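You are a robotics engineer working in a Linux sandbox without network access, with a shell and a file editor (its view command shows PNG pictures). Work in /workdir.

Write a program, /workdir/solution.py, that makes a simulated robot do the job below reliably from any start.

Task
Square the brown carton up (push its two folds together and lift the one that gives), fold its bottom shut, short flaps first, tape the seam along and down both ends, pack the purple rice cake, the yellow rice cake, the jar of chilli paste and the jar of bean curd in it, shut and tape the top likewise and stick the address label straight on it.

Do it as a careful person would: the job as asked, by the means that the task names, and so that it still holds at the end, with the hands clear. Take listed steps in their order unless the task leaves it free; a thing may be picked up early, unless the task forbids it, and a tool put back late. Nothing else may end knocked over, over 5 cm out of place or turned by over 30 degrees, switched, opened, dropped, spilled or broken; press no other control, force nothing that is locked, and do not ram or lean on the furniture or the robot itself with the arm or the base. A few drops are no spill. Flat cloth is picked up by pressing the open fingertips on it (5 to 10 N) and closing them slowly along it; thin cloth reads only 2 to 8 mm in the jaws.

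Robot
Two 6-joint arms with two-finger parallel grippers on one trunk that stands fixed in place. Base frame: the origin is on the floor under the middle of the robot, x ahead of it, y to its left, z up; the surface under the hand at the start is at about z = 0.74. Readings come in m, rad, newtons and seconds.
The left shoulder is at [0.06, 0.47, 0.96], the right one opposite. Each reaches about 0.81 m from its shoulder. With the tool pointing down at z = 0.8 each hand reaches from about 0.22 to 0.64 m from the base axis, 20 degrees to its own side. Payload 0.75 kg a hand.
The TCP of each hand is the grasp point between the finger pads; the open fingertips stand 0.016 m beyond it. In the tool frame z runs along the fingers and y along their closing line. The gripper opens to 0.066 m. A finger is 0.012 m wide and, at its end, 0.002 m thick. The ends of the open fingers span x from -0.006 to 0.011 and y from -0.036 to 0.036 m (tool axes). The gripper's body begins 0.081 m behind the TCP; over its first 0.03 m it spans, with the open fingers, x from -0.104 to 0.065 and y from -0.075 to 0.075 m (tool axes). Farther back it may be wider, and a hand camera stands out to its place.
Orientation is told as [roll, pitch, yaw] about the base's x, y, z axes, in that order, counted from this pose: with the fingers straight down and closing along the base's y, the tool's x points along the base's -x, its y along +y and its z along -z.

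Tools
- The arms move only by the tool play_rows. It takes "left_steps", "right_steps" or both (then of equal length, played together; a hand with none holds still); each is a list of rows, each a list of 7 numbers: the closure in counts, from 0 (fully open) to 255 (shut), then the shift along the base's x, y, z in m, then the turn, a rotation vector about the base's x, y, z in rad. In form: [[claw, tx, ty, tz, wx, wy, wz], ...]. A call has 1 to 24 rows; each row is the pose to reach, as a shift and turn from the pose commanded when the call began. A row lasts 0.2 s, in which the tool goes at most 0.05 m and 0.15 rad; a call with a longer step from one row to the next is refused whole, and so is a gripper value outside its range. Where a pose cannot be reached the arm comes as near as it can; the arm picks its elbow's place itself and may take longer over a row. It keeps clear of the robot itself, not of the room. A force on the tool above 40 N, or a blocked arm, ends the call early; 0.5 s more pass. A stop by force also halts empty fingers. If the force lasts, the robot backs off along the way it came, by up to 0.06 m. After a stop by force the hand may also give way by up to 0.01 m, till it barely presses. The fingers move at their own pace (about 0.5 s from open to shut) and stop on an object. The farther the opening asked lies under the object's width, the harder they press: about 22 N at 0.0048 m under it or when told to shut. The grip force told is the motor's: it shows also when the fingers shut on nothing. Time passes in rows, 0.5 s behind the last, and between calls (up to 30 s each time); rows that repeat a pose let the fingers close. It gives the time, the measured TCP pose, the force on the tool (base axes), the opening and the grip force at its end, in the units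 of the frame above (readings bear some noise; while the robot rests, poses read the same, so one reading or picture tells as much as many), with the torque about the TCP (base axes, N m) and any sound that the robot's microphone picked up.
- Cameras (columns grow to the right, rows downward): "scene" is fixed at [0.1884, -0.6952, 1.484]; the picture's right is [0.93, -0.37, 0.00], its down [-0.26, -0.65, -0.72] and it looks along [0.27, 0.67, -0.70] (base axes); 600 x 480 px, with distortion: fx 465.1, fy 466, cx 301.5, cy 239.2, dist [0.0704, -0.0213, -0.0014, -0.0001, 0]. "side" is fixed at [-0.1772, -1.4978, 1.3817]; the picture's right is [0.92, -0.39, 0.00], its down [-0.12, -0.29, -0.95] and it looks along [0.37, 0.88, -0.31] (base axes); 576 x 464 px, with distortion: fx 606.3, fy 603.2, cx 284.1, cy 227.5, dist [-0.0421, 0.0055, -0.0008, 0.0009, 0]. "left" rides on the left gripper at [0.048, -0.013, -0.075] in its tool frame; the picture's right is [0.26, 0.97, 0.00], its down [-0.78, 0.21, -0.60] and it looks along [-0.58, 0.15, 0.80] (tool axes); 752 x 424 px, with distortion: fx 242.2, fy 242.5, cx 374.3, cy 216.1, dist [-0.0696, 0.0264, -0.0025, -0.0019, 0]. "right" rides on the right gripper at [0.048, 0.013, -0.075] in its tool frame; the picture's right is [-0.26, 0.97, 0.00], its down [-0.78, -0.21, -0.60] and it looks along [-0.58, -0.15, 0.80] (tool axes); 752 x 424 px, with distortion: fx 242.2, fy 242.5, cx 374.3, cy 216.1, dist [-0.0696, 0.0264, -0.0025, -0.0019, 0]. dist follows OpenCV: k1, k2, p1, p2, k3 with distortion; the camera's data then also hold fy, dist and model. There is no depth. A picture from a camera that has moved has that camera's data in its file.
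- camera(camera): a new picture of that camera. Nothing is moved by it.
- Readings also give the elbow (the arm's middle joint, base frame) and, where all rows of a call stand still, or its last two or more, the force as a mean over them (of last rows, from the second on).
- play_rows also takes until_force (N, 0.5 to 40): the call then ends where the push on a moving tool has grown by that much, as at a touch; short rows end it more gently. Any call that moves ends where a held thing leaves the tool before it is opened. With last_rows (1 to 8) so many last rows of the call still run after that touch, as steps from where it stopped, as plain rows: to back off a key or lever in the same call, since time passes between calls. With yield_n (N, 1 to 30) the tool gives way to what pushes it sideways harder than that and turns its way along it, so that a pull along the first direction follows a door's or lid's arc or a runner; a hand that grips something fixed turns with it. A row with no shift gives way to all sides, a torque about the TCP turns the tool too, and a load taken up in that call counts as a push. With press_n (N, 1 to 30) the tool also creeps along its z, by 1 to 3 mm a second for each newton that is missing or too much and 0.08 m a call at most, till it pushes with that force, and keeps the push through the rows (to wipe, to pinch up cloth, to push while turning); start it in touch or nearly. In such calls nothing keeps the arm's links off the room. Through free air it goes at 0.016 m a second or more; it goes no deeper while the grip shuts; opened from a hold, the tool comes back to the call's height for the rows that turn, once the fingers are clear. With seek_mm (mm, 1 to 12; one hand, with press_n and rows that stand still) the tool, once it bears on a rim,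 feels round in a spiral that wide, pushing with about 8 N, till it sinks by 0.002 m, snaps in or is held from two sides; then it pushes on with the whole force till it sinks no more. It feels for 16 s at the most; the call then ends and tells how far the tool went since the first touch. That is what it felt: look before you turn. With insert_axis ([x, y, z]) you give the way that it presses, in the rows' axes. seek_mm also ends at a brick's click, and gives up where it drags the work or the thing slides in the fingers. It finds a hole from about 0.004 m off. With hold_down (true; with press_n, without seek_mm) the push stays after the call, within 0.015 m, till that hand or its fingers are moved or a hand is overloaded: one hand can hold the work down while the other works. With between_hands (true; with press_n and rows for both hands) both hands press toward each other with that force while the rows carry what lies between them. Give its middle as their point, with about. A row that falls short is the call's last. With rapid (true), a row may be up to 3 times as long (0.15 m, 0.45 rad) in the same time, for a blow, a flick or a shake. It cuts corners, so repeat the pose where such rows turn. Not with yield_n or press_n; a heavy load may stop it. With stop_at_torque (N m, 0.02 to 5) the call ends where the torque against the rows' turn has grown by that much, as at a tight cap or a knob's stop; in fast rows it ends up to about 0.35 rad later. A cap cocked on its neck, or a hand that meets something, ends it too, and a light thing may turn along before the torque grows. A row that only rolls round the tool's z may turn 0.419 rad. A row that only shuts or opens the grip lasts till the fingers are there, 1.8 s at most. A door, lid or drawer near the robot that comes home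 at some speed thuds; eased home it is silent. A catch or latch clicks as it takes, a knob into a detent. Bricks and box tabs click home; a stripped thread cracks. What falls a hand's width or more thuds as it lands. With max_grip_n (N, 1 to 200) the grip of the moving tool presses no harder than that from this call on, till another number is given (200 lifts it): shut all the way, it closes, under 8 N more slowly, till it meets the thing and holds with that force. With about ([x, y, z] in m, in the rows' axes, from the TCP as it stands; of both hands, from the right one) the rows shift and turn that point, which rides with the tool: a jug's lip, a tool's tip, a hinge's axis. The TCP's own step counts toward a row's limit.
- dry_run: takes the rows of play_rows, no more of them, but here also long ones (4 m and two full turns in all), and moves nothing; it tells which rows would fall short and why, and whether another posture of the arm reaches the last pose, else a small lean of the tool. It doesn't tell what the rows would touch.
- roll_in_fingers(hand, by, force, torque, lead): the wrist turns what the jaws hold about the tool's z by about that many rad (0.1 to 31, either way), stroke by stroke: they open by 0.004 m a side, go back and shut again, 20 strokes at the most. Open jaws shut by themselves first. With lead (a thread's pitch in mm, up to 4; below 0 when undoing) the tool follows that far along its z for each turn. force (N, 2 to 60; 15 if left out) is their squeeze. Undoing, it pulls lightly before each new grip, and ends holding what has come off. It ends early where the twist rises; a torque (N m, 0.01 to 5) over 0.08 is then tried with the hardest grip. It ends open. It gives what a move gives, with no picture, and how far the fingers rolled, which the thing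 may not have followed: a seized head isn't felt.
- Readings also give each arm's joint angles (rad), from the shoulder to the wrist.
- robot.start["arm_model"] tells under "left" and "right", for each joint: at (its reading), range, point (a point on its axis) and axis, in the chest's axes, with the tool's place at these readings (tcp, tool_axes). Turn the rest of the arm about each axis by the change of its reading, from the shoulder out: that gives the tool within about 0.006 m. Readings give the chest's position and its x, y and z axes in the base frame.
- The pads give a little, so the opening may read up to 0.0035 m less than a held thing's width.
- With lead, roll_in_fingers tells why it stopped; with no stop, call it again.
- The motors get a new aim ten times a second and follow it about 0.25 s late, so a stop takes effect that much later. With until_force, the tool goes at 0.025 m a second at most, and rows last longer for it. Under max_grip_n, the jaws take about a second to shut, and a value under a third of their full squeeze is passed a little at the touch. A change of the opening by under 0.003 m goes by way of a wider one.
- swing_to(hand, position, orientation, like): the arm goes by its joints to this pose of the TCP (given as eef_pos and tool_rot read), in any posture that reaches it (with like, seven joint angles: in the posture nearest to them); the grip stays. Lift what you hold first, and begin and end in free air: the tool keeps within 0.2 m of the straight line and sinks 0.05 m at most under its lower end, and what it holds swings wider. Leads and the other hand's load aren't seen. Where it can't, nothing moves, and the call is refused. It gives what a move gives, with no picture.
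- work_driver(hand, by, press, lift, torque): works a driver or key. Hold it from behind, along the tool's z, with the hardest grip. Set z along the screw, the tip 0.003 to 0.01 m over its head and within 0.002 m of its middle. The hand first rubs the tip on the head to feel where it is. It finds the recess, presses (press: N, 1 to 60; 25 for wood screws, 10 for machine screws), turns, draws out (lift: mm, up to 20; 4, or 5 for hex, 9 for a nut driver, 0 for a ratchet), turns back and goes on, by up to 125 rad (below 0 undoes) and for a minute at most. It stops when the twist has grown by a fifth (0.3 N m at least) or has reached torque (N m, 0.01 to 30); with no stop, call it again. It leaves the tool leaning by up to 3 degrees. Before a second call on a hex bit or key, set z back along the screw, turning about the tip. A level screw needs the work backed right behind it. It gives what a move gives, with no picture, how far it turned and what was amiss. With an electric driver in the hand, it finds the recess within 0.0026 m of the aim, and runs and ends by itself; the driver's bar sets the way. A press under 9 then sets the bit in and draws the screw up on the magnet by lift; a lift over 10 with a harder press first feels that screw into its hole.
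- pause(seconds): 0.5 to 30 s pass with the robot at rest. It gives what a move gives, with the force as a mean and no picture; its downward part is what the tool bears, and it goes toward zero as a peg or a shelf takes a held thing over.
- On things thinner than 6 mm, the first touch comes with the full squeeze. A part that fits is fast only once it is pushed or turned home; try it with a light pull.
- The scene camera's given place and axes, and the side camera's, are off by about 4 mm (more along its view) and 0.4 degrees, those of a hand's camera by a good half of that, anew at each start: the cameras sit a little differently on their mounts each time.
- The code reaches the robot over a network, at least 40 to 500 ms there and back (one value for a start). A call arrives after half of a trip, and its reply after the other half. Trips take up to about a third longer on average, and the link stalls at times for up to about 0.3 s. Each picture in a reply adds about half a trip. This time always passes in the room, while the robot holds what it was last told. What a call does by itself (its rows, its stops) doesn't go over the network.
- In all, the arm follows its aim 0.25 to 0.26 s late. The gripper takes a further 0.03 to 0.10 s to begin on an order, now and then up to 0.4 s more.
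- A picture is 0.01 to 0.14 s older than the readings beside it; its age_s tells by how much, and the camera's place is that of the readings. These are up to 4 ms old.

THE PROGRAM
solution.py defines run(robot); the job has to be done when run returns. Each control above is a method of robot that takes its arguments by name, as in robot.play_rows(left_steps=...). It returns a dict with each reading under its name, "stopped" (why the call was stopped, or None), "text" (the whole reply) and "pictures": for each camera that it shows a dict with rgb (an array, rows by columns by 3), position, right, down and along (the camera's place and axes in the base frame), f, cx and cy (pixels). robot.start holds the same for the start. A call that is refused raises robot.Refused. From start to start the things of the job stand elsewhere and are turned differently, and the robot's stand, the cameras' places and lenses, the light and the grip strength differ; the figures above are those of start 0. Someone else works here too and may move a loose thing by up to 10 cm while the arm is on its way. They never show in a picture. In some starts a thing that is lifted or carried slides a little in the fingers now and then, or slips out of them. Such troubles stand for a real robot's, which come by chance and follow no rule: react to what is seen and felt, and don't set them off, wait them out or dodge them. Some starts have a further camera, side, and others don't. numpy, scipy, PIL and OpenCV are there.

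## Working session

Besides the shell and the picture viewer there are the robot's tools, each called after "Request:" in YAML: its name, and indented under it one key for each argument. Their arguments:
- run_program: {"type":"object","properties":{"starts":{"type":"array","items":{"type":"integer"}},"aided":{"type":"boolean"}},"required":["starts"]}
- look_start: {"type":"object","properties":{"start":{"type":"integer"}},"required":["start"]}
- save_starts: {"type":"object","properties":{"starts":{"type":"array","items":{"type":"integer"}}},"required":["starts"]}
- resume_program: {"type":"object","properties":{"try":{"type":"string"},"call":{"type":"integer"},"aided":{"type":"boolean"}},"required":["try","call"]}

Start 0 reads:
time: 0.0
left_eef_pos: [0.4278, 0.3385, 1.0355]
left_tool_rot: [0.008, 0.019, 0.0]
left_wrist_force: [-0.7, -1.0, -0.2]
left_wrist_torque: [-0.01, 0.0, 0.0]
left_grip_width: 0.0658
left_grip_force: 0.0
left_joint angles: [0.344, 0.12, 0.0, 1.501, -0.002, 1.541, 0.342]
left_elbow: [0.1492, 0.4372, 1.2528]
right_eef_pos: [0.2757, -0.0837, 1.077]
right_tool_rot: [-0.021, 0.012, 0.005]
right_wrist_force: [-0.5, -0.5, 0.0]
right_wrist_torque: [0.02, 0.0, 0.02]
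right_grip_width: 0.066
right_grip_force: 0.2
right_joint angles: [1.061, 0.323, 0.0, 1.077, 0.002, 1.766, 1.054]
right_elbow: [0.1315, -0.3395, 1.2259]
chest position: [0.0, 0.0, 0.96]
chest axes: [[1.0, 0.0, 0.0], [0.0, 1.0, 0.0], [0.0, 0.0, 1.0]]
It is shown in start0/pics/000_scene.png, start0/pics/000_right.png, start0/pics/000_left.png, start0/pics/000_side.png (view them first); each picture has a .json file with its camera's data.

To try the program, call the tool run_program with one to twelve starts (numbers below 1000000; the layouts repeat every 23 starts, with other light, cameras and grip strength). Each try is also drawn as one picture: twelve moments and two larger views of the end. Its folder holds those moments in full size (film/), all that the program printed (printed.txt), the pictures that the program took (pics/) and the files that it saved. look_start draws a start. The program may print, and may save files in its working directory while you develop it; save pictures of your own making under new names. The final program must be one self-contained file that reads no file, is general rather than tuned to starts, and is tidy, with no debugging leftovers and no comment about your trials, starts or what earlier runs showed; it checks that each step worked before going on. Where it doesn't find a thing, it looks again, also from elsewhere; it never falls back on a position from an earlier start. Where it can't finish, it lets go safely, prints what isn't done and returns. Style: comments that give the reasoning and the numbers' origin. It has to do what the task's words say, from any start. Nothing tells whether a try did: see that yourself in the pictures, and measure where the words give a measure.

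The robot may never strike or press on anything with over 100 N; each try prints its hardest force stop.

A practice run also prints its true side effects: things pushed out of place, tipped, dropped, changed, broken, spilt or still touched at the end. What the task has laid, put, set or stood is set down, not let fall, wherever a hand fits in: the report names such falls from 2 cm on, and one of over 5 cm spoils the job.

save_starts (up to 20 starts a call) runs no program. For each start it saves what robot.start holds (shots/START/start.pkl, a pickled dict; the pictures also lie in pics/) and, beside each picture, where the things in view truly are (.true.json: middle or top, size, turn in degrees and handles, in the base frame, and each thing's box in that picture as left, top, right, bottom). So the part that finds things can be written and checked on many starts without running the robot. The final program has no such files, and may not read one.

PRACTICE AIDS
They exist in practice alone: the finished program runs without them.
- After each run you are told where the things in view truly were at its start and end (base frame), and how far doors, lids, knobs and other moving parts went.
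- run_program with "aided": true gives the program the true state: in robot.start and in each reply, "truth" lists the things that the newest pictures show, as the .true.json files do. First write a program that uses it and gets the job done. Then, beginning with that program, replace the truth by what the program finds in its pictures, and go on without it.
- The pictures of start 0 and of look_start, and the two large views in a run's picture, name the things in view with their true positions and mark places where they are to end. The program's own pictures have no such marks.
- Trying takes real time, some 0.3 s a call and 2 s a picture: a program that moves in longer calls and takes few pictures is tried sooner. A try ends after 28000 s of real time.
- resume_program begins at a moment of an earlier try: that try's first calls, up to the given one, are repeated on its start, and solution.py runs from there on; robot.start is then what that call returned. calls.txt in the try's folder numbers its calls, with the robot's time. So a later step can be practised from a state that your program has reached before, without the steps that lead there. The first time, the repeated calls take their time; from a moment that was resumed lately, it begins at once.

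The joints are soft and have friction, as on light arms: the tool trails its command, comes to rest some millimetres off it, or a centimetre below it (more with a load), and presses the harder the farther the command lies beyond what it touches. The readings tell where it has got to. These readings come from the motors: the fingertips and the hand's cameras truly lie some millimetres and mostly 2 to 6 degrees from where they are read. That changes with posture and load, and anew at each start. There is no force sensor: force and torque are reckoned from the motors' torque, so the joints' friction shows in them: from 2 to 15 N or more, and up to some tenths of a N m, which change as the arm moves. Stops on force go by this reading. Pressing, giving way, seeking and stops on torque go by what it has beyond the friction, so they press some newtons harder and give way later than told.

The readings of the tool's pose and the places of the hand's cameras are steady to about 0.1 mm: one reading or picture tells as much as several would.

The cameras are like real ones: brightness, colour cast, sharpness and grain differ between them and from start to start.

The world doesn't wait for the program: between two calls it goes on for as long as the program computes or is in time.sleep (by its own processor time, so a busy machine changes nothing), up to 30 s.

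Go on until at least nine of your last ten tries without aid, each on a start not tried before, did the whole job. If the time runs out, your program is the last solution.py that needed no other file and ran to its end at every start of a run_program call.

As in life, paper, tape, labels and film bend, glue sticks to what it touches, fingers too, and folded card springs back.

```bash
cd /workdir; ls -laR . | head -50; nproc; free -g; python3 -c "import numpy, scipy, cv2, PIL; print(numpy.__version__, scipy.__version__, cv2.__version__, PIL.__version__)"; python3 --version
```

```text
.:
total 16
drwxr-xr-x  4 agent agent 4096 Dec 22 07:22 .
drwxr-xr-x 22 root  root  4096 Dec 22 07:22 ..
drwxr-xr-x  2 agent agent 4096 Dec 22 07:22 pics
drwxr-xr-x  3 agent agent 4096 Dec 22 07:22 start0

./pics:
total 8
drwxr-xr-x 2 agent agent 4096 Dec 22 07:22 .
drwxr-xr-x 4 agent agent 4096 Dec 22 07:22 ..

./start0:
total 12
drwxr-xr-x 3 agent agent 4096 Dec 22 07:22 .
drwxr-xr-x 4 agent agent 4096 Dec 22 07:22 ..
drwxr-xr-x 2 agent agent 4096 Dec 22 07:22 pics

./start0/pics:
total 1468
drwxr-xr-x 2 agent agent   4096 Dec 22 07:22 .
drwxr-xr-x 3 agent agent   4096 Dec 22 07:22 ..
-rw-r--r-- 1 agent agent    277 Jan  1  1970 000_left.json
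-rw-r--r-- 1 agent agent 357869 Jan  1  1970 000_left.png
-rw-r--r-- 1 agent agent    281 Jan  1  1970 000_right.json
-rw-r--r-- 1 agent agent 390304 Jan  1  1970 000_right.png
-rw-r--r-- 1 agent agent    275 Jan  1  1970 000_scene.json
-rw-r--r-- 1 agent agent 386453 Jan  1  1970 000_scene.png
-rw-r--r-- 1 agent agent    278 Jan  1  1970 000_side.json
-rw-r--r-- 1 agent agent 333213 Jan  1  1970 000_side.png
2
               total        used        free      shared  buff/cache   available
Mem:               3           0           3           0           0           3
Swap:              0           0           0
2.3.5 1.16.1 4.12.0 12.3.0
Python 3.13.15
```

View /workdir/start0/pics/000_scene.png

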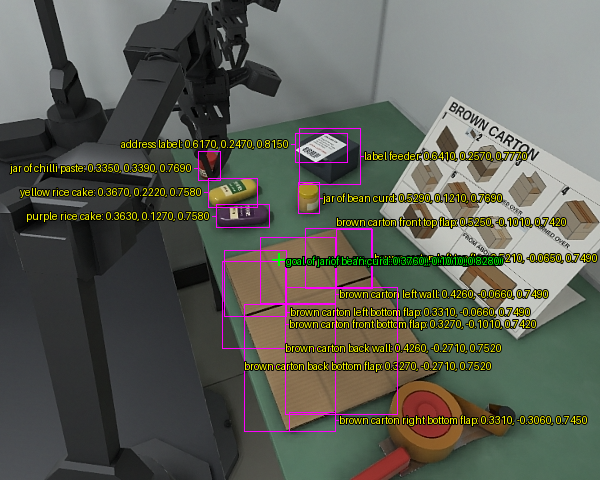

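View /workdir/start0/pics/000_right.png

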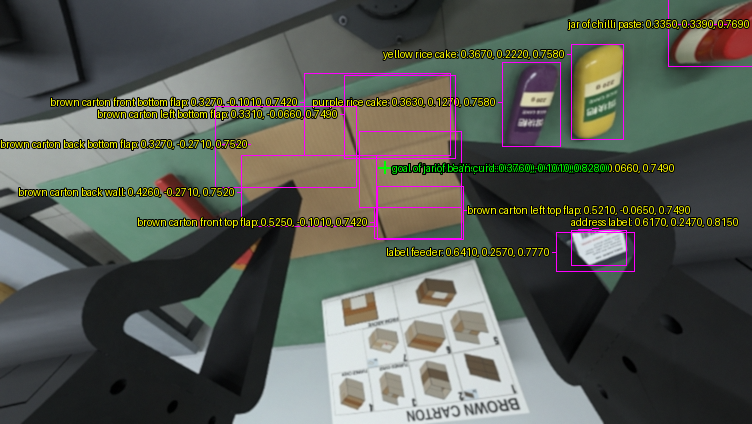

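View /workdir/start0/pics/000_left.png

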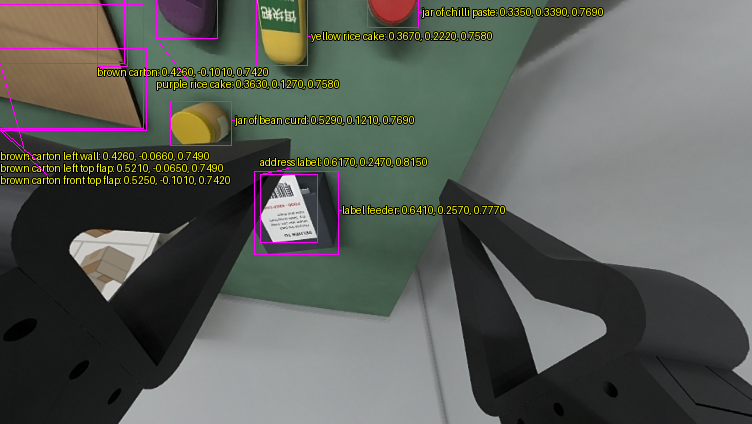

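View /workdir/start0/pics/000_side.png

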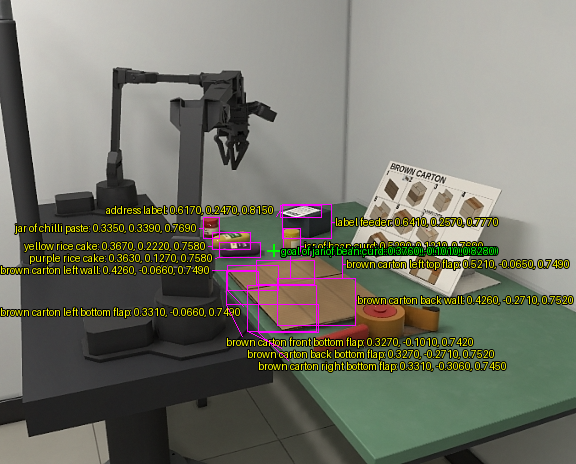

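Request:
save_starts:
  starts: [0,1,2,3,4,5,6,7,8,9,10,11]

```text
shots/0: start.pkl, pics/000_scene.true.json, pics/000_right.true.json, pics/000_left.true.json, pics/000_side.true.json
shots/1: start.pkl, pics/000_scene.true.json, pics/000_right.true.json, pics/000_left.true.json, pics/000_side.true.json
shots/2: start.pkl, pics/000_scene.true.json, pics/000_right.true.json, pics/000_left.true.json, pics/000_side.true.json
shots/3: start.pkl, pics/000_scene.true.json, pics/000_right.true.json, pics/000_left.true.json, pics/000_side.true.json
shots/4: start.pkl, pics/000_scene.true.json, pics/000_right.true.json, pics/000_left.true.json, pics/000_side.true.json
shots/5: start.pkl, pics/000_scene.true.json, pics/000_right.true.json, pics/000_left.true.json, pics/000_side.true.json
shots/6: start.pkl, pics/000_scene.true.json, pics/000_right.true.json, pics/000_left.true.json, pics/000_side.true.json
shots/7: start.pkl, pics/000_scene.true.json, pics/000_right.true.json, pics/000_left.true.json, pics/000_side.true.json
shots/8: start.pkl, pics/000_scene.true.json, pics/000_right.true.json, pics/000_left.true.json, pics/000_side.true.json
shots/9: start.pkl, pics/000_scene.true.json, pics/000_right.true.json, pics/000_left.true.json, pics/000_side.true.json
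shots/10: start.pkl, pics/000_scene.true.json, pics/000_right.true.json, pics/000_left.true.json, pics/000_side.true.json
shots/11: start.pkl, pics/000_scene.true.json, pics/000_right.true.json, pics/000_left.true.json, pics/000_side.true.json
```

```bash
cd /workdir; cat start0/pics/*.json; ls -R shots | head -40
```

```text
{"position": [0.382, 0.3257, 1.1121], "right": [-0.2555, 0.9667, 0.0131], "down": [0.7862, 0.1998, 0.5848], "along": [0.5627, 0.1597, -0.8111], "f": 242.2, "cx": 374.3, "cy": 216.1, "fy": 242.5, "dist": [-0.0696, 0.0264, -0.0025, -0.0019, 0], "model": "radial", "age_s": 0.049}{"position": [0.2289, -0.0698, 1.1526], "right": [0.2508, 0.9678, -0.0216], "down": [0.7831, -0.1897, 0.5923], "along": [0.5691, -0.1654, -0.8054], "f": 242.2, "cx": 374.3, "cy": 216.1, "fy": 242.5, "dist": [-0.0696, 0.0264, -0.0025, -0.0019, 0], "model": "radial", "age_s": 0.034}{"position": [0.1884, -0.6952, 1.484], "right": [0.9278, -0.373, 0.0], "down": [-0.2594, -0.6454, -0.7185], "along": [0.268, 0.6666, -0.6956], "f": 465.1, "cx": 301.5, "cy": 239.2, "fy": 466.0, "dist": [0.0704, -0.0213, -0.0014, -0.0001, 0], "model": "radial", "age_s": 0.05}{"position": [-0.1772, -1.4978, 1.3817], "right": [0.9219, -0.3873, 0.0], "down": [-0.1204, -0.2865, -0.9505], "along": [0.3682, 0.8763, -0.3107], "f": 606.3, "cx": 284.1, "cy": 227.5, "fy": 603.2, "dist": [-0.0421, 0.0055, -0.0008, 0.0009, 0], "model": "radial", "age_s": 0.02}shots:
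0
1
10
11
2
3
4
5
6
7
8
9

shots/0:
pics
start.pkl

shots/0/pics:
000_left.json
000_left.png
000_left.true.json
000_right.json
000_right.png
000_right.true.json
000_scene.json
000_scene.png
000_scene.true.json
000_side.json
000_side.png
000_side.true.json

shots/1:
pics
start.pkl

shots/1/pics:
000_left.json
000_left.png
000_left.true.json
```

Request:
save_starts:
  starts: [12,13,14,15,16,17,18,19,20,21,22,23,24,25]

```text
shots/12: start.pkl, pics/000_scene.true.json, pics/000_right.true.json, pics/000_left.true.json, pics/000_side.true.json
shots/13: start.pkl, pics/000_scene.true.json, pics/000_right.true.json, pics/000_left.true.json, pics/000_side.true.json
shots/14: start.pkl, pics/000_scene.true.json, pics/000_right.true.json, pics/000_left.true.json, pics/000_side.true.json
shots/15: start.pkl, pics/000_scene.true.json, pics/000_right.true.json, pics/000_left.true.json, pics/000_side.true.json
shots/16: start.pkl, pics/000_scene.true.json, pics/000_right.true.json, pics/000_left.true.json, pics/000_side.true.json
shots/17: start.pkl, pics/000_scene.true.json, pics/000_right.true.json, pics/000_left.true.json, pics/000_side.true.json
shots/18: start.pkl, pics/000_scene.true.json, pics/000_right.true.json, pics/000_left.true.json, pics/000_side.true.json
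shots/19: start.pkl, pics/000_scene.true.json, pics/000_right.true.json, pics/000_left.true.json, pics/000_side.true.json
shots/20: start.pkl, pics/000_scene.true.json, pics/000_right.true.json, pics/000_left.true.json, pics/000_side.true.json
shots/21: start.pkl, pics/000_scene.true.json, pics/000_right.true.json, pics/000_left.true.json, pics/000_side.true.json
shots/22: start.pkl, pics/000_scene.true.json, pics/000_right.true.json, pics/000_left.true.json, pics/000_side.true.json
shots/23: start.pkl, pics/000_scene.true.json, pics/000_right.true.json, pics/000_left.true.json, pics/000_side.true.json
shots/24: start.pkl, pics/000_scene.true.json, pics/000_right.true.json, pics/000_left.true.json, pics/000_side.true.json
shots/25: start.pkl, pics/000_scene.true.json, pics/000_right.true.json, pics/000_left.true.json, pics/000_side.true.json
```

```bash
cd /workdir; python3 -c "
import pickle, pprint, json
s=pickle.load(open('shots/0/start.pkl','rb'))
for k,v in s.items():
    if k=='pictures':
        for c,p in v.items(): print(c,{a:(b.shape if hasattr(b,'shape') else b) for a,b in p.items()})
    else:
        print(k, ':'); pprint.pprint(v, width=200)
for c in ['scene','right','left','side']:
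    print(c)
    t=json.load(open(f'shots/0/pics/000_{c}.true.json'))
    if isinstance(t,list):
        for e in t: print(e)
    else: pprint.pprint(t,width=200)
"
```

```text
stopped :
None
text :
('time: 0.0\n'
 'left_eef_pos: [0.4278, 0.3385, 1.0355]\n'
 'left_tool_rot: [0.008, 0.019, 0.0]\n'
 'left_wrist_force: [-0.7, -1.0, -0.2]\n'
 'left_wrist_torque: [-0.01, 0.0, 0.0]\n'
 'left_grip_width: 0.0658\n'
 'left_grip_force: 0.0\n'
 'left_joint angles: [0.344, 0.12, 0.0, 1.501, -0.002, 1.541, 0.342]\n'
 'left_elbow: [0.1492, 0.4372, 1.2528]\n'
 'right_eef_pos: [0.2757, -0.0837, 1.077]\n'
 'right_tool_rot: [-0.021, 0.012, 0.005]\n'
 'right_wrist_force: [-0.5, -0.5, 0.0]\n'
 'right_wrist_torque: [0.02, 0.0, 0.02]\n'
 'right_grip_width: 0.066\n'
 'right_grip_force: 0.2\n'
 'right_joint angles: [1.061, 0.323, 0.0, 1.077, 0.002, 1.766, 1.054]\n'
 'right_elbow: [0.1315, -0.3395, 1.2259]\n'
 'chest position: [0.0, 0.0, 0.96]\n'
 'chest axes: [[1.0, 0.0, 0.0], [0.0, 1.0, 0.0], [0.0, 0.0, 1.0]]')
time :
0.0
left_eef_pos :
[0.4278, 0.3385, 1.0355]
left_tool_rot :
[0.008, 0.019, 0.0]
left_wrist_force :
[-0.7, -1.0, -0.2]
left_wrist_torque :
[-0.01, 0.0, 0.0]
left_grip_width :
0.0658
left_grip_force :
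0.0
left_joint angles :
[0.344, 0.12, 0.0, 1.501, -0.002, 1.541, 0.342]
left_elbow :
[0.1492, 0.4372, 1.2528]
right_eef_pos :
[0.2757, -0.0837, 1.077]
right_tool_rot :
[-0.021, 0.012, 0.005]
right_wrist_force :
[-0.5, -0.5, 0.0]
right_wrist_torque :
[0.02, 0.0, 0.02]
right_grip_width :
0.066
right_grip_force :
0.2
right_joint angles :
[1.061, 0.323, 0.0, 1.077, 0.002, 1.766, 1.054]
right_elbow :
[0.1315, -0.3395, 1.2259]
chest position :
[0.0, 0.0, 0.96]
chest axes :
[[1.0, 0.0, 0.0], [0.0, 1.0, 0.0], [0.0, 0.0, 1.0]]
scene {'position': (3,), 'right': (3,), 'down': (3,), 'along': (3,), 'f': 465.1, 'cx': 301.5, 'cy': 239.2, 'fy': 466.0, 'dist': (5,), 'model': 'radial', 'age_s': 0.05, 'rgb': (480, 600, 3)}
right {'position': (3,), 'right': (3,), 'down': (3,), 'along': (3,), 'f': 242.2, 'cx': 374.3, 'cy': 216.1, 'fy': 242.5, 'dist': (5,), 'model': 'radial', 'age_s': 0.034, 'rgb': (424, 752, 3)}
left {'position': (3,), 'right': (3,), 'down': (3,), 'along': (3,), 'f': 242.2, 'cx': 374.3, 'cy': 216.1, 'fy': 242.5, 'dist': (5,), 'model': 'radial', 'age_s': 0.049, 'rgb': (424, 752, 3)}
side {'position': (3,), 'right': (3,), 'down': (3,), 'along': (3,), 'f': 606.3, 'cx': 284.1, 'cy': 227.5, 'fy': 603.2, 'dist': (5,), 'model': 'radial', 'age_s': 0.02, 'rgb': (464, 576, 3)}
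arm_model :
{'left': {'at': [0.34383, 0.12113, 0.0, 1.50098, -0.00087, 1.54095, 0.34278],
          'axis': [[0.0, 0.0, -1.0], [0.3372, 0.9414, 0.0], [0.0, 0.0, 0.0], [0.3372, 0.9414, 0.0], [-0.9402, 0.3367, 0.0513], [0.3372, 0.9414, 0.0009], [0.02, -0.0081, 0.9998]],
          'point': [[0.06, 0.47, -0.048], [0.06, 0.47, 0.0], [0.06, 0.47, 0.0], [0.1498, 0.4378, 0.2906], [0.3378, 0.3705, 0.2803], [0.4319, 0.3368, 0.2752], [0.4298, 0.3377, 0.1705]],
          'range': [[-3.05433, 3.05433], [-1.81514, 1.22173], [0.0, 0.0], [0.03491, 3.10669], [-3.05433, 3.05433], [-1.8326, 2.19911], [-3.05433, 3.05433]],
          'slides': [False, False, False, False, False, False, False],
          'tcp': [0.4279, 0.3384, 0.0755],
          'tool_axes': [[-0.9998, 0.0003, 0.0192], [0.0005, 1.0, 0.0081], [-0.0192, 0.0081, -0.9998]]},
 'right': {'at': [1.06064, 0.32271, 0.0, 1.07739, 0.0014, 1.76558, 1.0547],
           'axis': [[0.0, 0.0, 1.0], [-0.8727, 0.4883, 0.0], [0.0, 0.0, 0.0], [-0.8727, 0.4883, 0.0], [0.4812, 0.86, 0.1698], [-0.8728, 0.4881, 0.0014], [-0.013, -0.0204, -0.9997]],
           'point': [[0.06, -0.47, -0.0481], [0.06, -0.47, 0.0], [0.06, -0.47, 0.0], [0.134, -0.3377, 0.2656], [0.2303, -0.1657, 0.2996], [0.2784, -0.0797, 0.3166], [0.2771, -0.0818, 0.2118]],
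           'range': [[-3.05433, 3.05433], [-1.81514, 1.22173], [0.0, 0.0], [0.03491, 3.10669], [-3.05433, 3.05433], [-1.8326, 2.19911], [-3.05433, 3.05433]],
           'slides': [False, False, False, False, False, False, False],
           'tcp': [0.2759, -0.0838, 0.1169],
           'tool_axes': [[-0.9999, -0.0053, 0.0123], [-0.0056, 0.9998, -0.0203], [-0.0122, -0.0204, -0.9997]]}}
scene
{'things': [{'centre': [0.426, -0.101, 0.742], 'foot_top_z': [0.74, 0.743], 'name': 'brown carton', 'size': [0.24, 0.111, 0.004], 'tilt': 0, 'yaw': -90.0},
            {'box': [216, 204, 269, 227], 'centre': [0.363, 0.127, 0.758], 'foot_top_z': [0.74, 0.776], 'name': 'purple rice cake', 'size': [0.05, 0.123, 0.036], 'tilt': 0, 'yaw': -103.0},
            {'name': 'brown carton inside', 'size': [0.228, 0.158], 'top': [0.376, -0.101, 0.828], 'yaw': -90.0},
            {'box': [208, 178, 257, 207], 'centre': [0.367, 0.222, 0.758], 'foot_top_z': [0.74, 0.776], 'name': 'yellow rice cake', 'size': [0.05, 0.123, 0.036], 'tilt': 0, 'yaw': -82.0},
            {'box': [198, 151, 220, 180], 'centre': [0.335, 0.339, 0.769], 'foot_top_z': [0.74, 0.798], 'name': 'jar of chilli paste', 'size': [0.052, 0.052, 0.058], 'tilt': 0, 'yaw': -65.0},
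            {'box': [298, 182, 319, 213], 'centre': [0.529, 0.121, 0.769], 'foot_top_z': [0.74, 0.798], 'name': 'jar of bean curd', 'size': [0.052, 0.052, 0.058], 'tilt': 0, 'yaw': 94.0},
            {'box': [295, 133, 347, 162], 'centre': [0.617, 0.247, 0.815], 'foot_top_z': [0.814, 0.816], 'name': 'address label', 'size': [0.076, 0.114, 0.0], 'tilt': 0, 'yaw': -68.0},
            {'axis': [0.0, -1.0, 0.03],
             'box': [224, 250, 286, 316],
             'centre': [0.331, -0.066, 0.749],
             'handles': [[0.296, -0.093, 0.75]],
             'moves': 'turns',
             'name': 'brown carton left bottom flap',
             'now': 0.0,
             'pivot': [0.374, -0.066, 0.749],
             'shut_open': [90.0, 0.0]},
            {'axis': [0.0, 1.0, 0.0],
             'box': [222, 261, 285, 348],
             'centre': [0.327, -0.101, 0.742],
             'handles': [[0.292, -0.062, 0.742]],
             'moves': 'turns',
             'name': 'brown carton front bottom flap',
             'now': 0.0,
             'pivot': [0.37, -0.101, 0.742],
             'shut_open': [90.0, 0.0]},
            {'box': [299, 128, 360, 184], 'centre': [0.641, 0.257, 0.777], 'foot_top_z': [0.74, 0.815], 'name': 'label feeder', 'size': [0.12, 0.118, 0.075], 'tilt': 0, 'yaw': -68.0},
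            {'axis': [-1.0, 0.0, 0.0],
             'box': [260, 237, 335, 303],
             'centre': [0.426, -0.066, 0.749],
             'moves': 'turns',
             'name': 'brown carton left wall',
             'now': 2.0,
             'pivot': [0.426, -0.151, 0.75],
             'shut_open': [90.0, 0.0]},
            {'axis': [0.0, -1.0, 0.0],
             'box': [244, 304, 335, 431],
             'centre': [0.327, -0.271, 0.752],
             'handles': [[0.292, -0.31, 0.752]],
             'moves': 'turns',
             'name': 'brown carton back bottom flap',
             'now': 0.0,
             'pivot': [0.37, -0.271, 0.752],
             'shut_open': [90.0, 0.0]},
            {'axis': [0.0, 1.0, -0.03],
             'box': [289, 412, 335, 431],
             'centre': [0.331, -0.306, 0.745],
             'handles': [[0.296, -0.279, 0.744]],
             'moves': 'turns',
             'name': 'brown carton right bottom flap',
             'now': -0.0,
             'pivot': [0.374, -0.306, 0.745],
             'shut_open': [90.0, 0.0]},
            {'axis': [-1.0, 0.0, 0.0],
             'box': [285, 287, 397, 414],
             'centre': [0.426, -0.271, 0.752],
             'moves': 'turns',
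             'name': 'brown carton back wall',
             'now': 178.0,
             'pivot': [0.426, -0.391, 0.75],
             'shut_open': [90.0, 0.0]},
            {'axis': [0.0, 1.0, -0.03],
             'box': [305, 228, 371, 288],
             'centre': [0.521, -0.065, 0.749],
             'handles': [[0.555, -0.065, 0.749]],
             'moves': 'turns',
             'name': 'brown carton left top flap',
             'now': 0.0,
             'pivot': [0.477, -0.066, 0.749],
             'shut_open': [90.0, 0.0]},
            {'axis': [0.0, -1.0, 0.0],
             'box': [336, 229, 372, 288],
             'centre': [0.525, -0.101, 0.742],
             'handles': [[0.559, -0.101, 0.742]],
             'moves': 'turns',
             'name': 'brown carton front top flap',
             'now': 0.0,
             'pivot': [0.481, -0.101, 0.742],
             'shut_open': [90.0, 0.0]}],
 'time_s': 0.0}
right
{'things': [{'centre': [0.426, -0.101, 0.742], 'foot_top_z': [0.74, 0.743], 'name': 'brown carton', 'size': [0.24, 0.111, 0.004], 'tilt': 0, 'yaw': -90.0},
            {'box': [502, 62, 560, 146], 'centre': [0.363, 0.127, 0.758], 'foot_top_z': [0.74, 0.776], 'name': 'purple rice cake', 'size': [0.05, 0.123, 0.036], 'tilt': 0, 'yaw': -103.0},
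            {'name': 'brown carton inside', 'size': [0.228, 0.158], 'top': [0.376, -0.101, 0.828], 'yaw': -90.0},
            {'box': [571, 44, 623, 139], 'centre': [0.367, 0.222, 0.758], 'foot_top_z': [0.74, 0.776], 'name': 'yellow rice cake', 'size': [0.05, 0.123, 0.036], 'tilt': 0, 'yaw': -82.0},
            {'box': [668, -13, 809, 66], 'centre': [0.335, 0.339, 0.769], 'foot_top_z': [0.74, 0.798], 'name': 'jar of chilli paste', 'size': [0.052, 0.052, 0.058], 'tilt': 0, 'yaw': -65.0},
            {'centre': [0.529, 0.121, 0.769], 'foot_top_z': [0.74, 0.798], 'name': 'jar of bean curd', 'size': [0.052, 0.052, 0.058], 'tilt': 0, 'yaw': 94.0},
            {'box': [571, 230, 626, 265], 'centre': [0.617, 0.247, 0.815], 'foot_top_z': [0.814, 0.816], 'name': 'address label', 'size': [0.076, 0.114, 0.0], 'tilt': 0, 'yaw': -68.0},
            {'axis': [0.0, -1.0, 0.03],
             'box': [344, 75, 455, 158],
             'centre': [0.331, -0.066, 0.749],
             'handles': [[0.296, -0.093, 0.75]],
             'moves': 'turns',
             'name': 'brown carton left bottom flap',
             'now': 0.0,
             'pivot': [0.374, -0.066, 0.749],
             'shut_open': [90.0, 0.0]},
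            {'axis': [0.0, 1.0, 0.0],
             'box': [304, 73, 450, 155],
             'centre': [0.327, -0.101, 0.742],
             'handles': [[0.292, -0.062, 0.742]],
             'moves': 'turns',
             'name': 'brown carton front bottom flap',
             'now': 0.0,
             'pivot': [0.37, -0.101, 0.742],
             'shut_open': [90.0, 0.0]},
            {'box': [556, 232, 634, 271], 'centre': [0.641, 0.257, 0.777], 'foot_top_z': [0.74, 0.815], 'name': 'label feeder', 'size': [0.12, 0.118, 0.075], 'tilt': 0, 'yaw': -68.0},
            {'axis': [-1.0, 0.0, 0.0],
             'box': [359, 131, 461, 207],
             'centre': [0.426, -0.066, 0.749],
             'moves': 'turns',
             'name': 'brown carton left wall',
             'now': 2.0,
             'pivot': [0.426, -0.151, 0.75],
             'shut_open': [90.0, 0.0]},
            {'axis': [0.0, -1.0, 0.0],
             'box': [215, 106, 356, 187],
             'centre': [0.327, -0.271, 0.752],
             'handles': [[0.292, -0.31, 0.752]],
             'moves': 'turns',
             'name': 'brown carton back bottom flap',
             'now': 0.0,
             'pivot': [0.37, -0.271, 0.752],
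             'shut_open': [90.0, 0.0]},
            {'axis': [0.0, 1.0, -0.03],
             'centre': [0.331, -0.306, 0.745],
             'handles': [[0.296, -0.279, 0.744]],
             'moves': 'turns',
             'name': 'brown carton right bottom flap',
             'now': -0.0,
             'pivot': [0.374, -0.306, 0.745],
             'shut_open': [90.0, 0.0]},
            {'axis': [-1.0, 0.0, 0.0],
             'box': [241, 155, 376, 226],
             'centre': [0.426, -0.271, 0.752],
             'moves': 'turns',
             'name': 'brown carton back wall',
             'now': 178.0,
             'pivot': [0.426, -0.391, 0.75],
             'shut_open': [90.0, 0.0]},
            {'axis': [0.0, 1.0, -0.03],
             'box': [377, 186, 463, 239],
             'centre': [0.521, -0.065, 0.749],
             'handles': [[0.555, -0.065, 0.749]],
             'moves': 'turns',
             'name': 'brown carton left top flap',
             'now': 0.0,
             'pivot': [0.477, -0.066, 0.749],
             'shut_open': [90.0, 0.0]},
            {'axis': [0.0, -1.0, 0.0],
             'box': [374, 207, 461, 238],
             'centre': [0.525, -0.101, 0.742],
             'handles': [[0.559, -0.101, 0.742]],
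             'moves': 'turns',
             'name': 'brown carton front top flap',
             'now': 0.0,
             'pivot': [0.481, -0.101, 0.742],
             'shut_open': [90.0, 0.0]}],
 'time_s': 0.0}
left
{'things': [{'box': [97, -8, 127, 66], 'centre': [0.426, -0.101, 0.742], 'foot_top_z': [0.74, 0.743], 'name': 'brown carton', 'size': [0.24, 0.111, 0.004], 'tilt': 0, 'yaw': -90.0},
            {'box': [156, -4, 217, 38], 'centre': [0.363, 0.127, 0.758], 'foot_top_z': [0.74, 0.776], 'name': 'purple rice cake', 'size': [0.05, 0.123, 0.036], 'tilt': 0, 'yaw': -103.0},
            {'name': 'brown carton inside', 'size': [0.228, 0.158], 'top': [0.376, -0.101, 0.828], 'yaw': -90.0},
            {'box': [256, -2, 307, 65], 'centre': [0.367, 0.222, 0.758], 'foot_top_z': [0.74, 0.776], 'name': 'yellow rice cake', 'size': [0.05, 0.123, 0.036], 'tilt': 0, 'yaw': -82.0},
            {'box': [367, -2, 418, 27], 'centre': [0.335, 0.339, 0.769], 'foot_top_z': [0.74, 0.798], 'name': 'jar of chilli paste', 'size': [0.052, 0.052, 0.058], 'tilt': 0, 'yaw': -65.0},
            {'box': [170, 101, 231, 145], 'centre': [0.529, 0.121, 0.769], 'foot_top_z': [0.74, 0.798], 'name': 'jar of bean curd', 'size': [0.052, 0.052, 0.058], 'tilt': 0, 'yaw': 94.0},
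            {'box': [260, 174, 317, 242], 'centre': [0.617, 0.247, 0.815], 'foot_top_z': [0.814, 0.816], 'name': 'address label', 'size': [0.076, 0.114, 0.0], 'tilt': 0, 'yaw': -68.0},
            {'axis': [0.0, -1.0, 0.03],
             'centre': [0.331, -0.066, 0.749],
             'handles': [[0.296, -0.093, 0.75]],
             'moves': 'turns',
             'name': 'brown carton left bottom flap',
             'now': 0.0,
             'pivot': [0.374, -0.066, 0.749],
             'shut_open': [90.0, 0.0]},
            {'axis': [0.0, 1.0, 0.0],
             'centre': [0.327, -0.101, 0.742],
             'handles': [[0.292, -0.062, 0.742]],
             'moves': 'turns',
             'name': 'brown carton front bottom flap',
             'now': 0.0,
             'pivot': [0.37, -0.101, 0.742],
             'shut_open': [90.0, 0.0]},
            {'box': [254, 171, 338, 254], 'centre': [0.641, 0.257, 0.777], 'foot_top_z': [0.74, 0.815], 'name': 'label feeder', 'size': [0.12, 0.118, 0.075], 'tilt': 0, 'yaw': -68.0},
            {'axis': [-1.0, 0.0, 0.0],
             'box': [-75, -37, 124, 63],
             'centre': [0.426, -0.066, 0.749],
             'moves': 'turns',
             'name': 'brown carton left wall',
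             'now': 2.0,
             'pivot': [0.426, -0.151, 0.75],
             'shut_open': [90.0, 0.0]},
            {'axis': [0.0, -1.0, 0.0],
             'centre': [0.327, -0.271, 0.752],
             'handles': [[0.292, -0.31, 0.752]],
             'moves': 'turns',
             'name': 'brown carton back bottom flap',
             'now': 0.0,
             'pivot': [0.37, -0.271, 0.752],
             'shut_open': [90.0, 0.0]},
            {'axis': [0.0, 1.0, -0.03],
             'centre': [0.331, -0.306, 0.745],
             'handles': [[0.296, -0.279, 0.744]],
             'moves': 'turns',
             'name': 'brown carton right bottom flap',
             'now': -0.0,
             'pivot': [0.374, -0.306, 0.745],
             'shut_open': [90.0, 0.0]},
            {'axis': [-1.0, 0.0, 0.0], 'centre': [0.426, -0.271, 0.752], 'moves': 'turns', 'name': 'brown carton back wall', 'now': 178.0, 'pivot': [0.426, -0.391, 0.75], 'shut_open': [90.0, 0.0]},
            {'axis': [0.0, 1.0, -0.03],
             'box': [-64, 4, 143, 128],
             'centre': [0.521, -0.065, 0.749],
             'handles': [[0.555, -0.065, 0.749]],
             'moves': 'turns',
             'name': 'brown carton left top flap',
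             'now': 0.0,
             'pivot': [0.477, -0.066, 0.749],
             'shut_open': [90.0, 0.0]},
            {'axis': [0.0, -1.0, 0.0],
             'box': [-54, 48, 146, 130],
             'centre': [0.525, -0.101, 0.742],
             'handles': [[0.559, -0.101, 0.742]],
             'moves': 'turns',
             'name': 'brown carton front top flap',
             'now': 0.0,
             'pivot': [0.481, -0.101, 0.742],
             'shut_open': [90.0, 0.0]}],
 'time_s': 0.0}
side
{'things': [{'centre': [0.426, -0.101, 0.742], 'foot_top_z': [0.74, 0.743], 'name': 'brown carton', 'size': [0.24, 0.111, 0.004], 'tilt': 0, 'yaw': -90.0},
            {'box': [219, 242, 260, 257], 'centre': [0.363, 0.127, 0.758], 'foot_top_z': [0.74, 0.776], 'name': 'purple rice cake', 'size': [0.05, 0.123, 0.036], 'tilt': 0, 'yaw': -103.0},
            {'name': 'brown carton inside', 'size': [0.228, 0.158], 'top': [0.376, -0.101, 0.828], 'yaw': -90.0},
            {'box': [212, 232, 250, 249], 'centre': [0.367, 0.222, 0.758], 'foot_top_z': [0.74, 0.776], 'name': 'yellow rice cake', 'size': [0.05, 0.123, 0.036], 'tilt': 0, 'yaw': -82.0},
            {'box': [203, 217, 219, 238], 'centre': [0.335, 0.339, 0.769], 'foot_top_z': [0.74, 0.798], 'name': 'jar of chilli paste', 'size': [0.052, 0.052, 0.058], 'tilt': 0, 'yaw': -65.0},
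            {'box': [283, 228, 300, 251], 'centre': [0.529, 0.121, 0.769], 'foot_top_z': [0.74, 0.798], 'name': 'jar of bean curd', 'size': [0.052, 0.052, 0.058], 'tilt': 0, 'yaw': 94.0},
            {'box': [280, 205, 321, 217], 'centre': [0.617, 0.247, 0.815], 'foot_top_z': [0.814, 0.816], 'name': 'address label', 'size': [0.076, 0.114, 0.0], 'tilt': 0, 'yaw': -68.0},
            {'axis': [0.0, -1.0, 0.03],
             'box': [227, 265, 278, 290],
             'centre': [0.331, -0.066, 0.749],
             'handles': [[0.296, -0.093, 0.75]],
             'moves': 'turns',
             'name': 'brown carton left bottom flap',
             'now': 0.0,
             'pivot': [0.374, -0.066, 0.749],
             'shut_open': [90.0, 0.0]},
            {'axis': [0.0, 1.0, 0.0],
             'box': [226, 271, 258, 304],
             'centre': [0.327, -0.101, 0.742],
             'handles': [[0.292, -0.062, 0.742]],
             'moves': 'turns',
             'name': 'brown carton front bottom flap',
             'now': 0.0,
             'pivot': [0.37, -0.101, 0.742],
             'shut_open': [90.0, 0.0]},
            {'box': [282, 204, 331, 238], 'centre': [0.641, 0.257, 0.777], 'foot_top_z': [0.74, 0.815], 'name': 'label feeder', 'size': [0.12, 0.118, 0.075], 'tilt': 0, 'yaw': -68.0},
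            {'axis': [-1.0, 0.0, 0.0],
             'box': [256, 260, 314, 284],
             'centre': [0.426, -0.066, 0.749],
             'moves': 'turns',
             'name': 'brown carton left wall',
             'now': 2.0,
             'pivot': [0.426, -0.151, 0.75],
             'shut_open': [90.0, 0.0]},
            {'axis': [0.0, -1.0, 0.0],
             'box': [247, 285, 316, 331],
             'centre': [0.327, -0.271, 0.752],
             'handles': [[0.292, -0.31, 0.752]],
             'moves': 'turns',
             'name': 'brown carton back bottom flap',
             'now': 0.0,
             'pivot': [0.37, -0.271, 0.752],
             'shut_open': [90.0, 0.0]},
            {'axis': [0.0, 1.0, -0.03],
             'box': [258, 304, 318, 332],
             'centre': [0.331, -0.306, 0.745],
             'handles': [[0.296, -0.279, 0.744]],
             'moves': 'turns',
             'name': 'brown carton right bottom flap',
             'now': -0.0,
             'pivot': [0.374, -0.306, 0.745],
             'shut_open': [90.0, 0.0]},
            {'axis': [-1.0, 0.0, 0.0],
             'box': [277, 278, 355, 325],
             'centre': [0.426, -0.271, 0.752],
             'moves': 'turns',
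             'name': 'brown carton back wall',
             'now': 178.0,
             'pivot': [0.426, -0.391, 0.75],
             'shut_open': [90.0, 0.0]},
            {'axis': [0.0, 1.0, -0.03],
             'box': [290, 255, 342, 278],
             'centre': [0.521, -0.065, 0.749],
             'handles': [[0.555, -0.065, 0.749]],
             'moves': 'turns',
             'name': 'brown carton left top flap',
             'now': 0.0,
             'pivot': [0.477, -0.066, 0.749],
             'shut_open': [90.0, 0.0]},
            {'axis': [0.0, -1.0, 0.0],
             'centre': [0.525, -0.101, 0.742],
             'handles': [[0.559, -0.101, 0.742]],
             'moves': 'turns',
             'name': 'brown carton front top flap',
             'now': 0.0,
             'pivot': [0.481, -0.101, 0.742],
             'shut_open': [90.0, 0.0]}],
 'time_s': 0.0}
```

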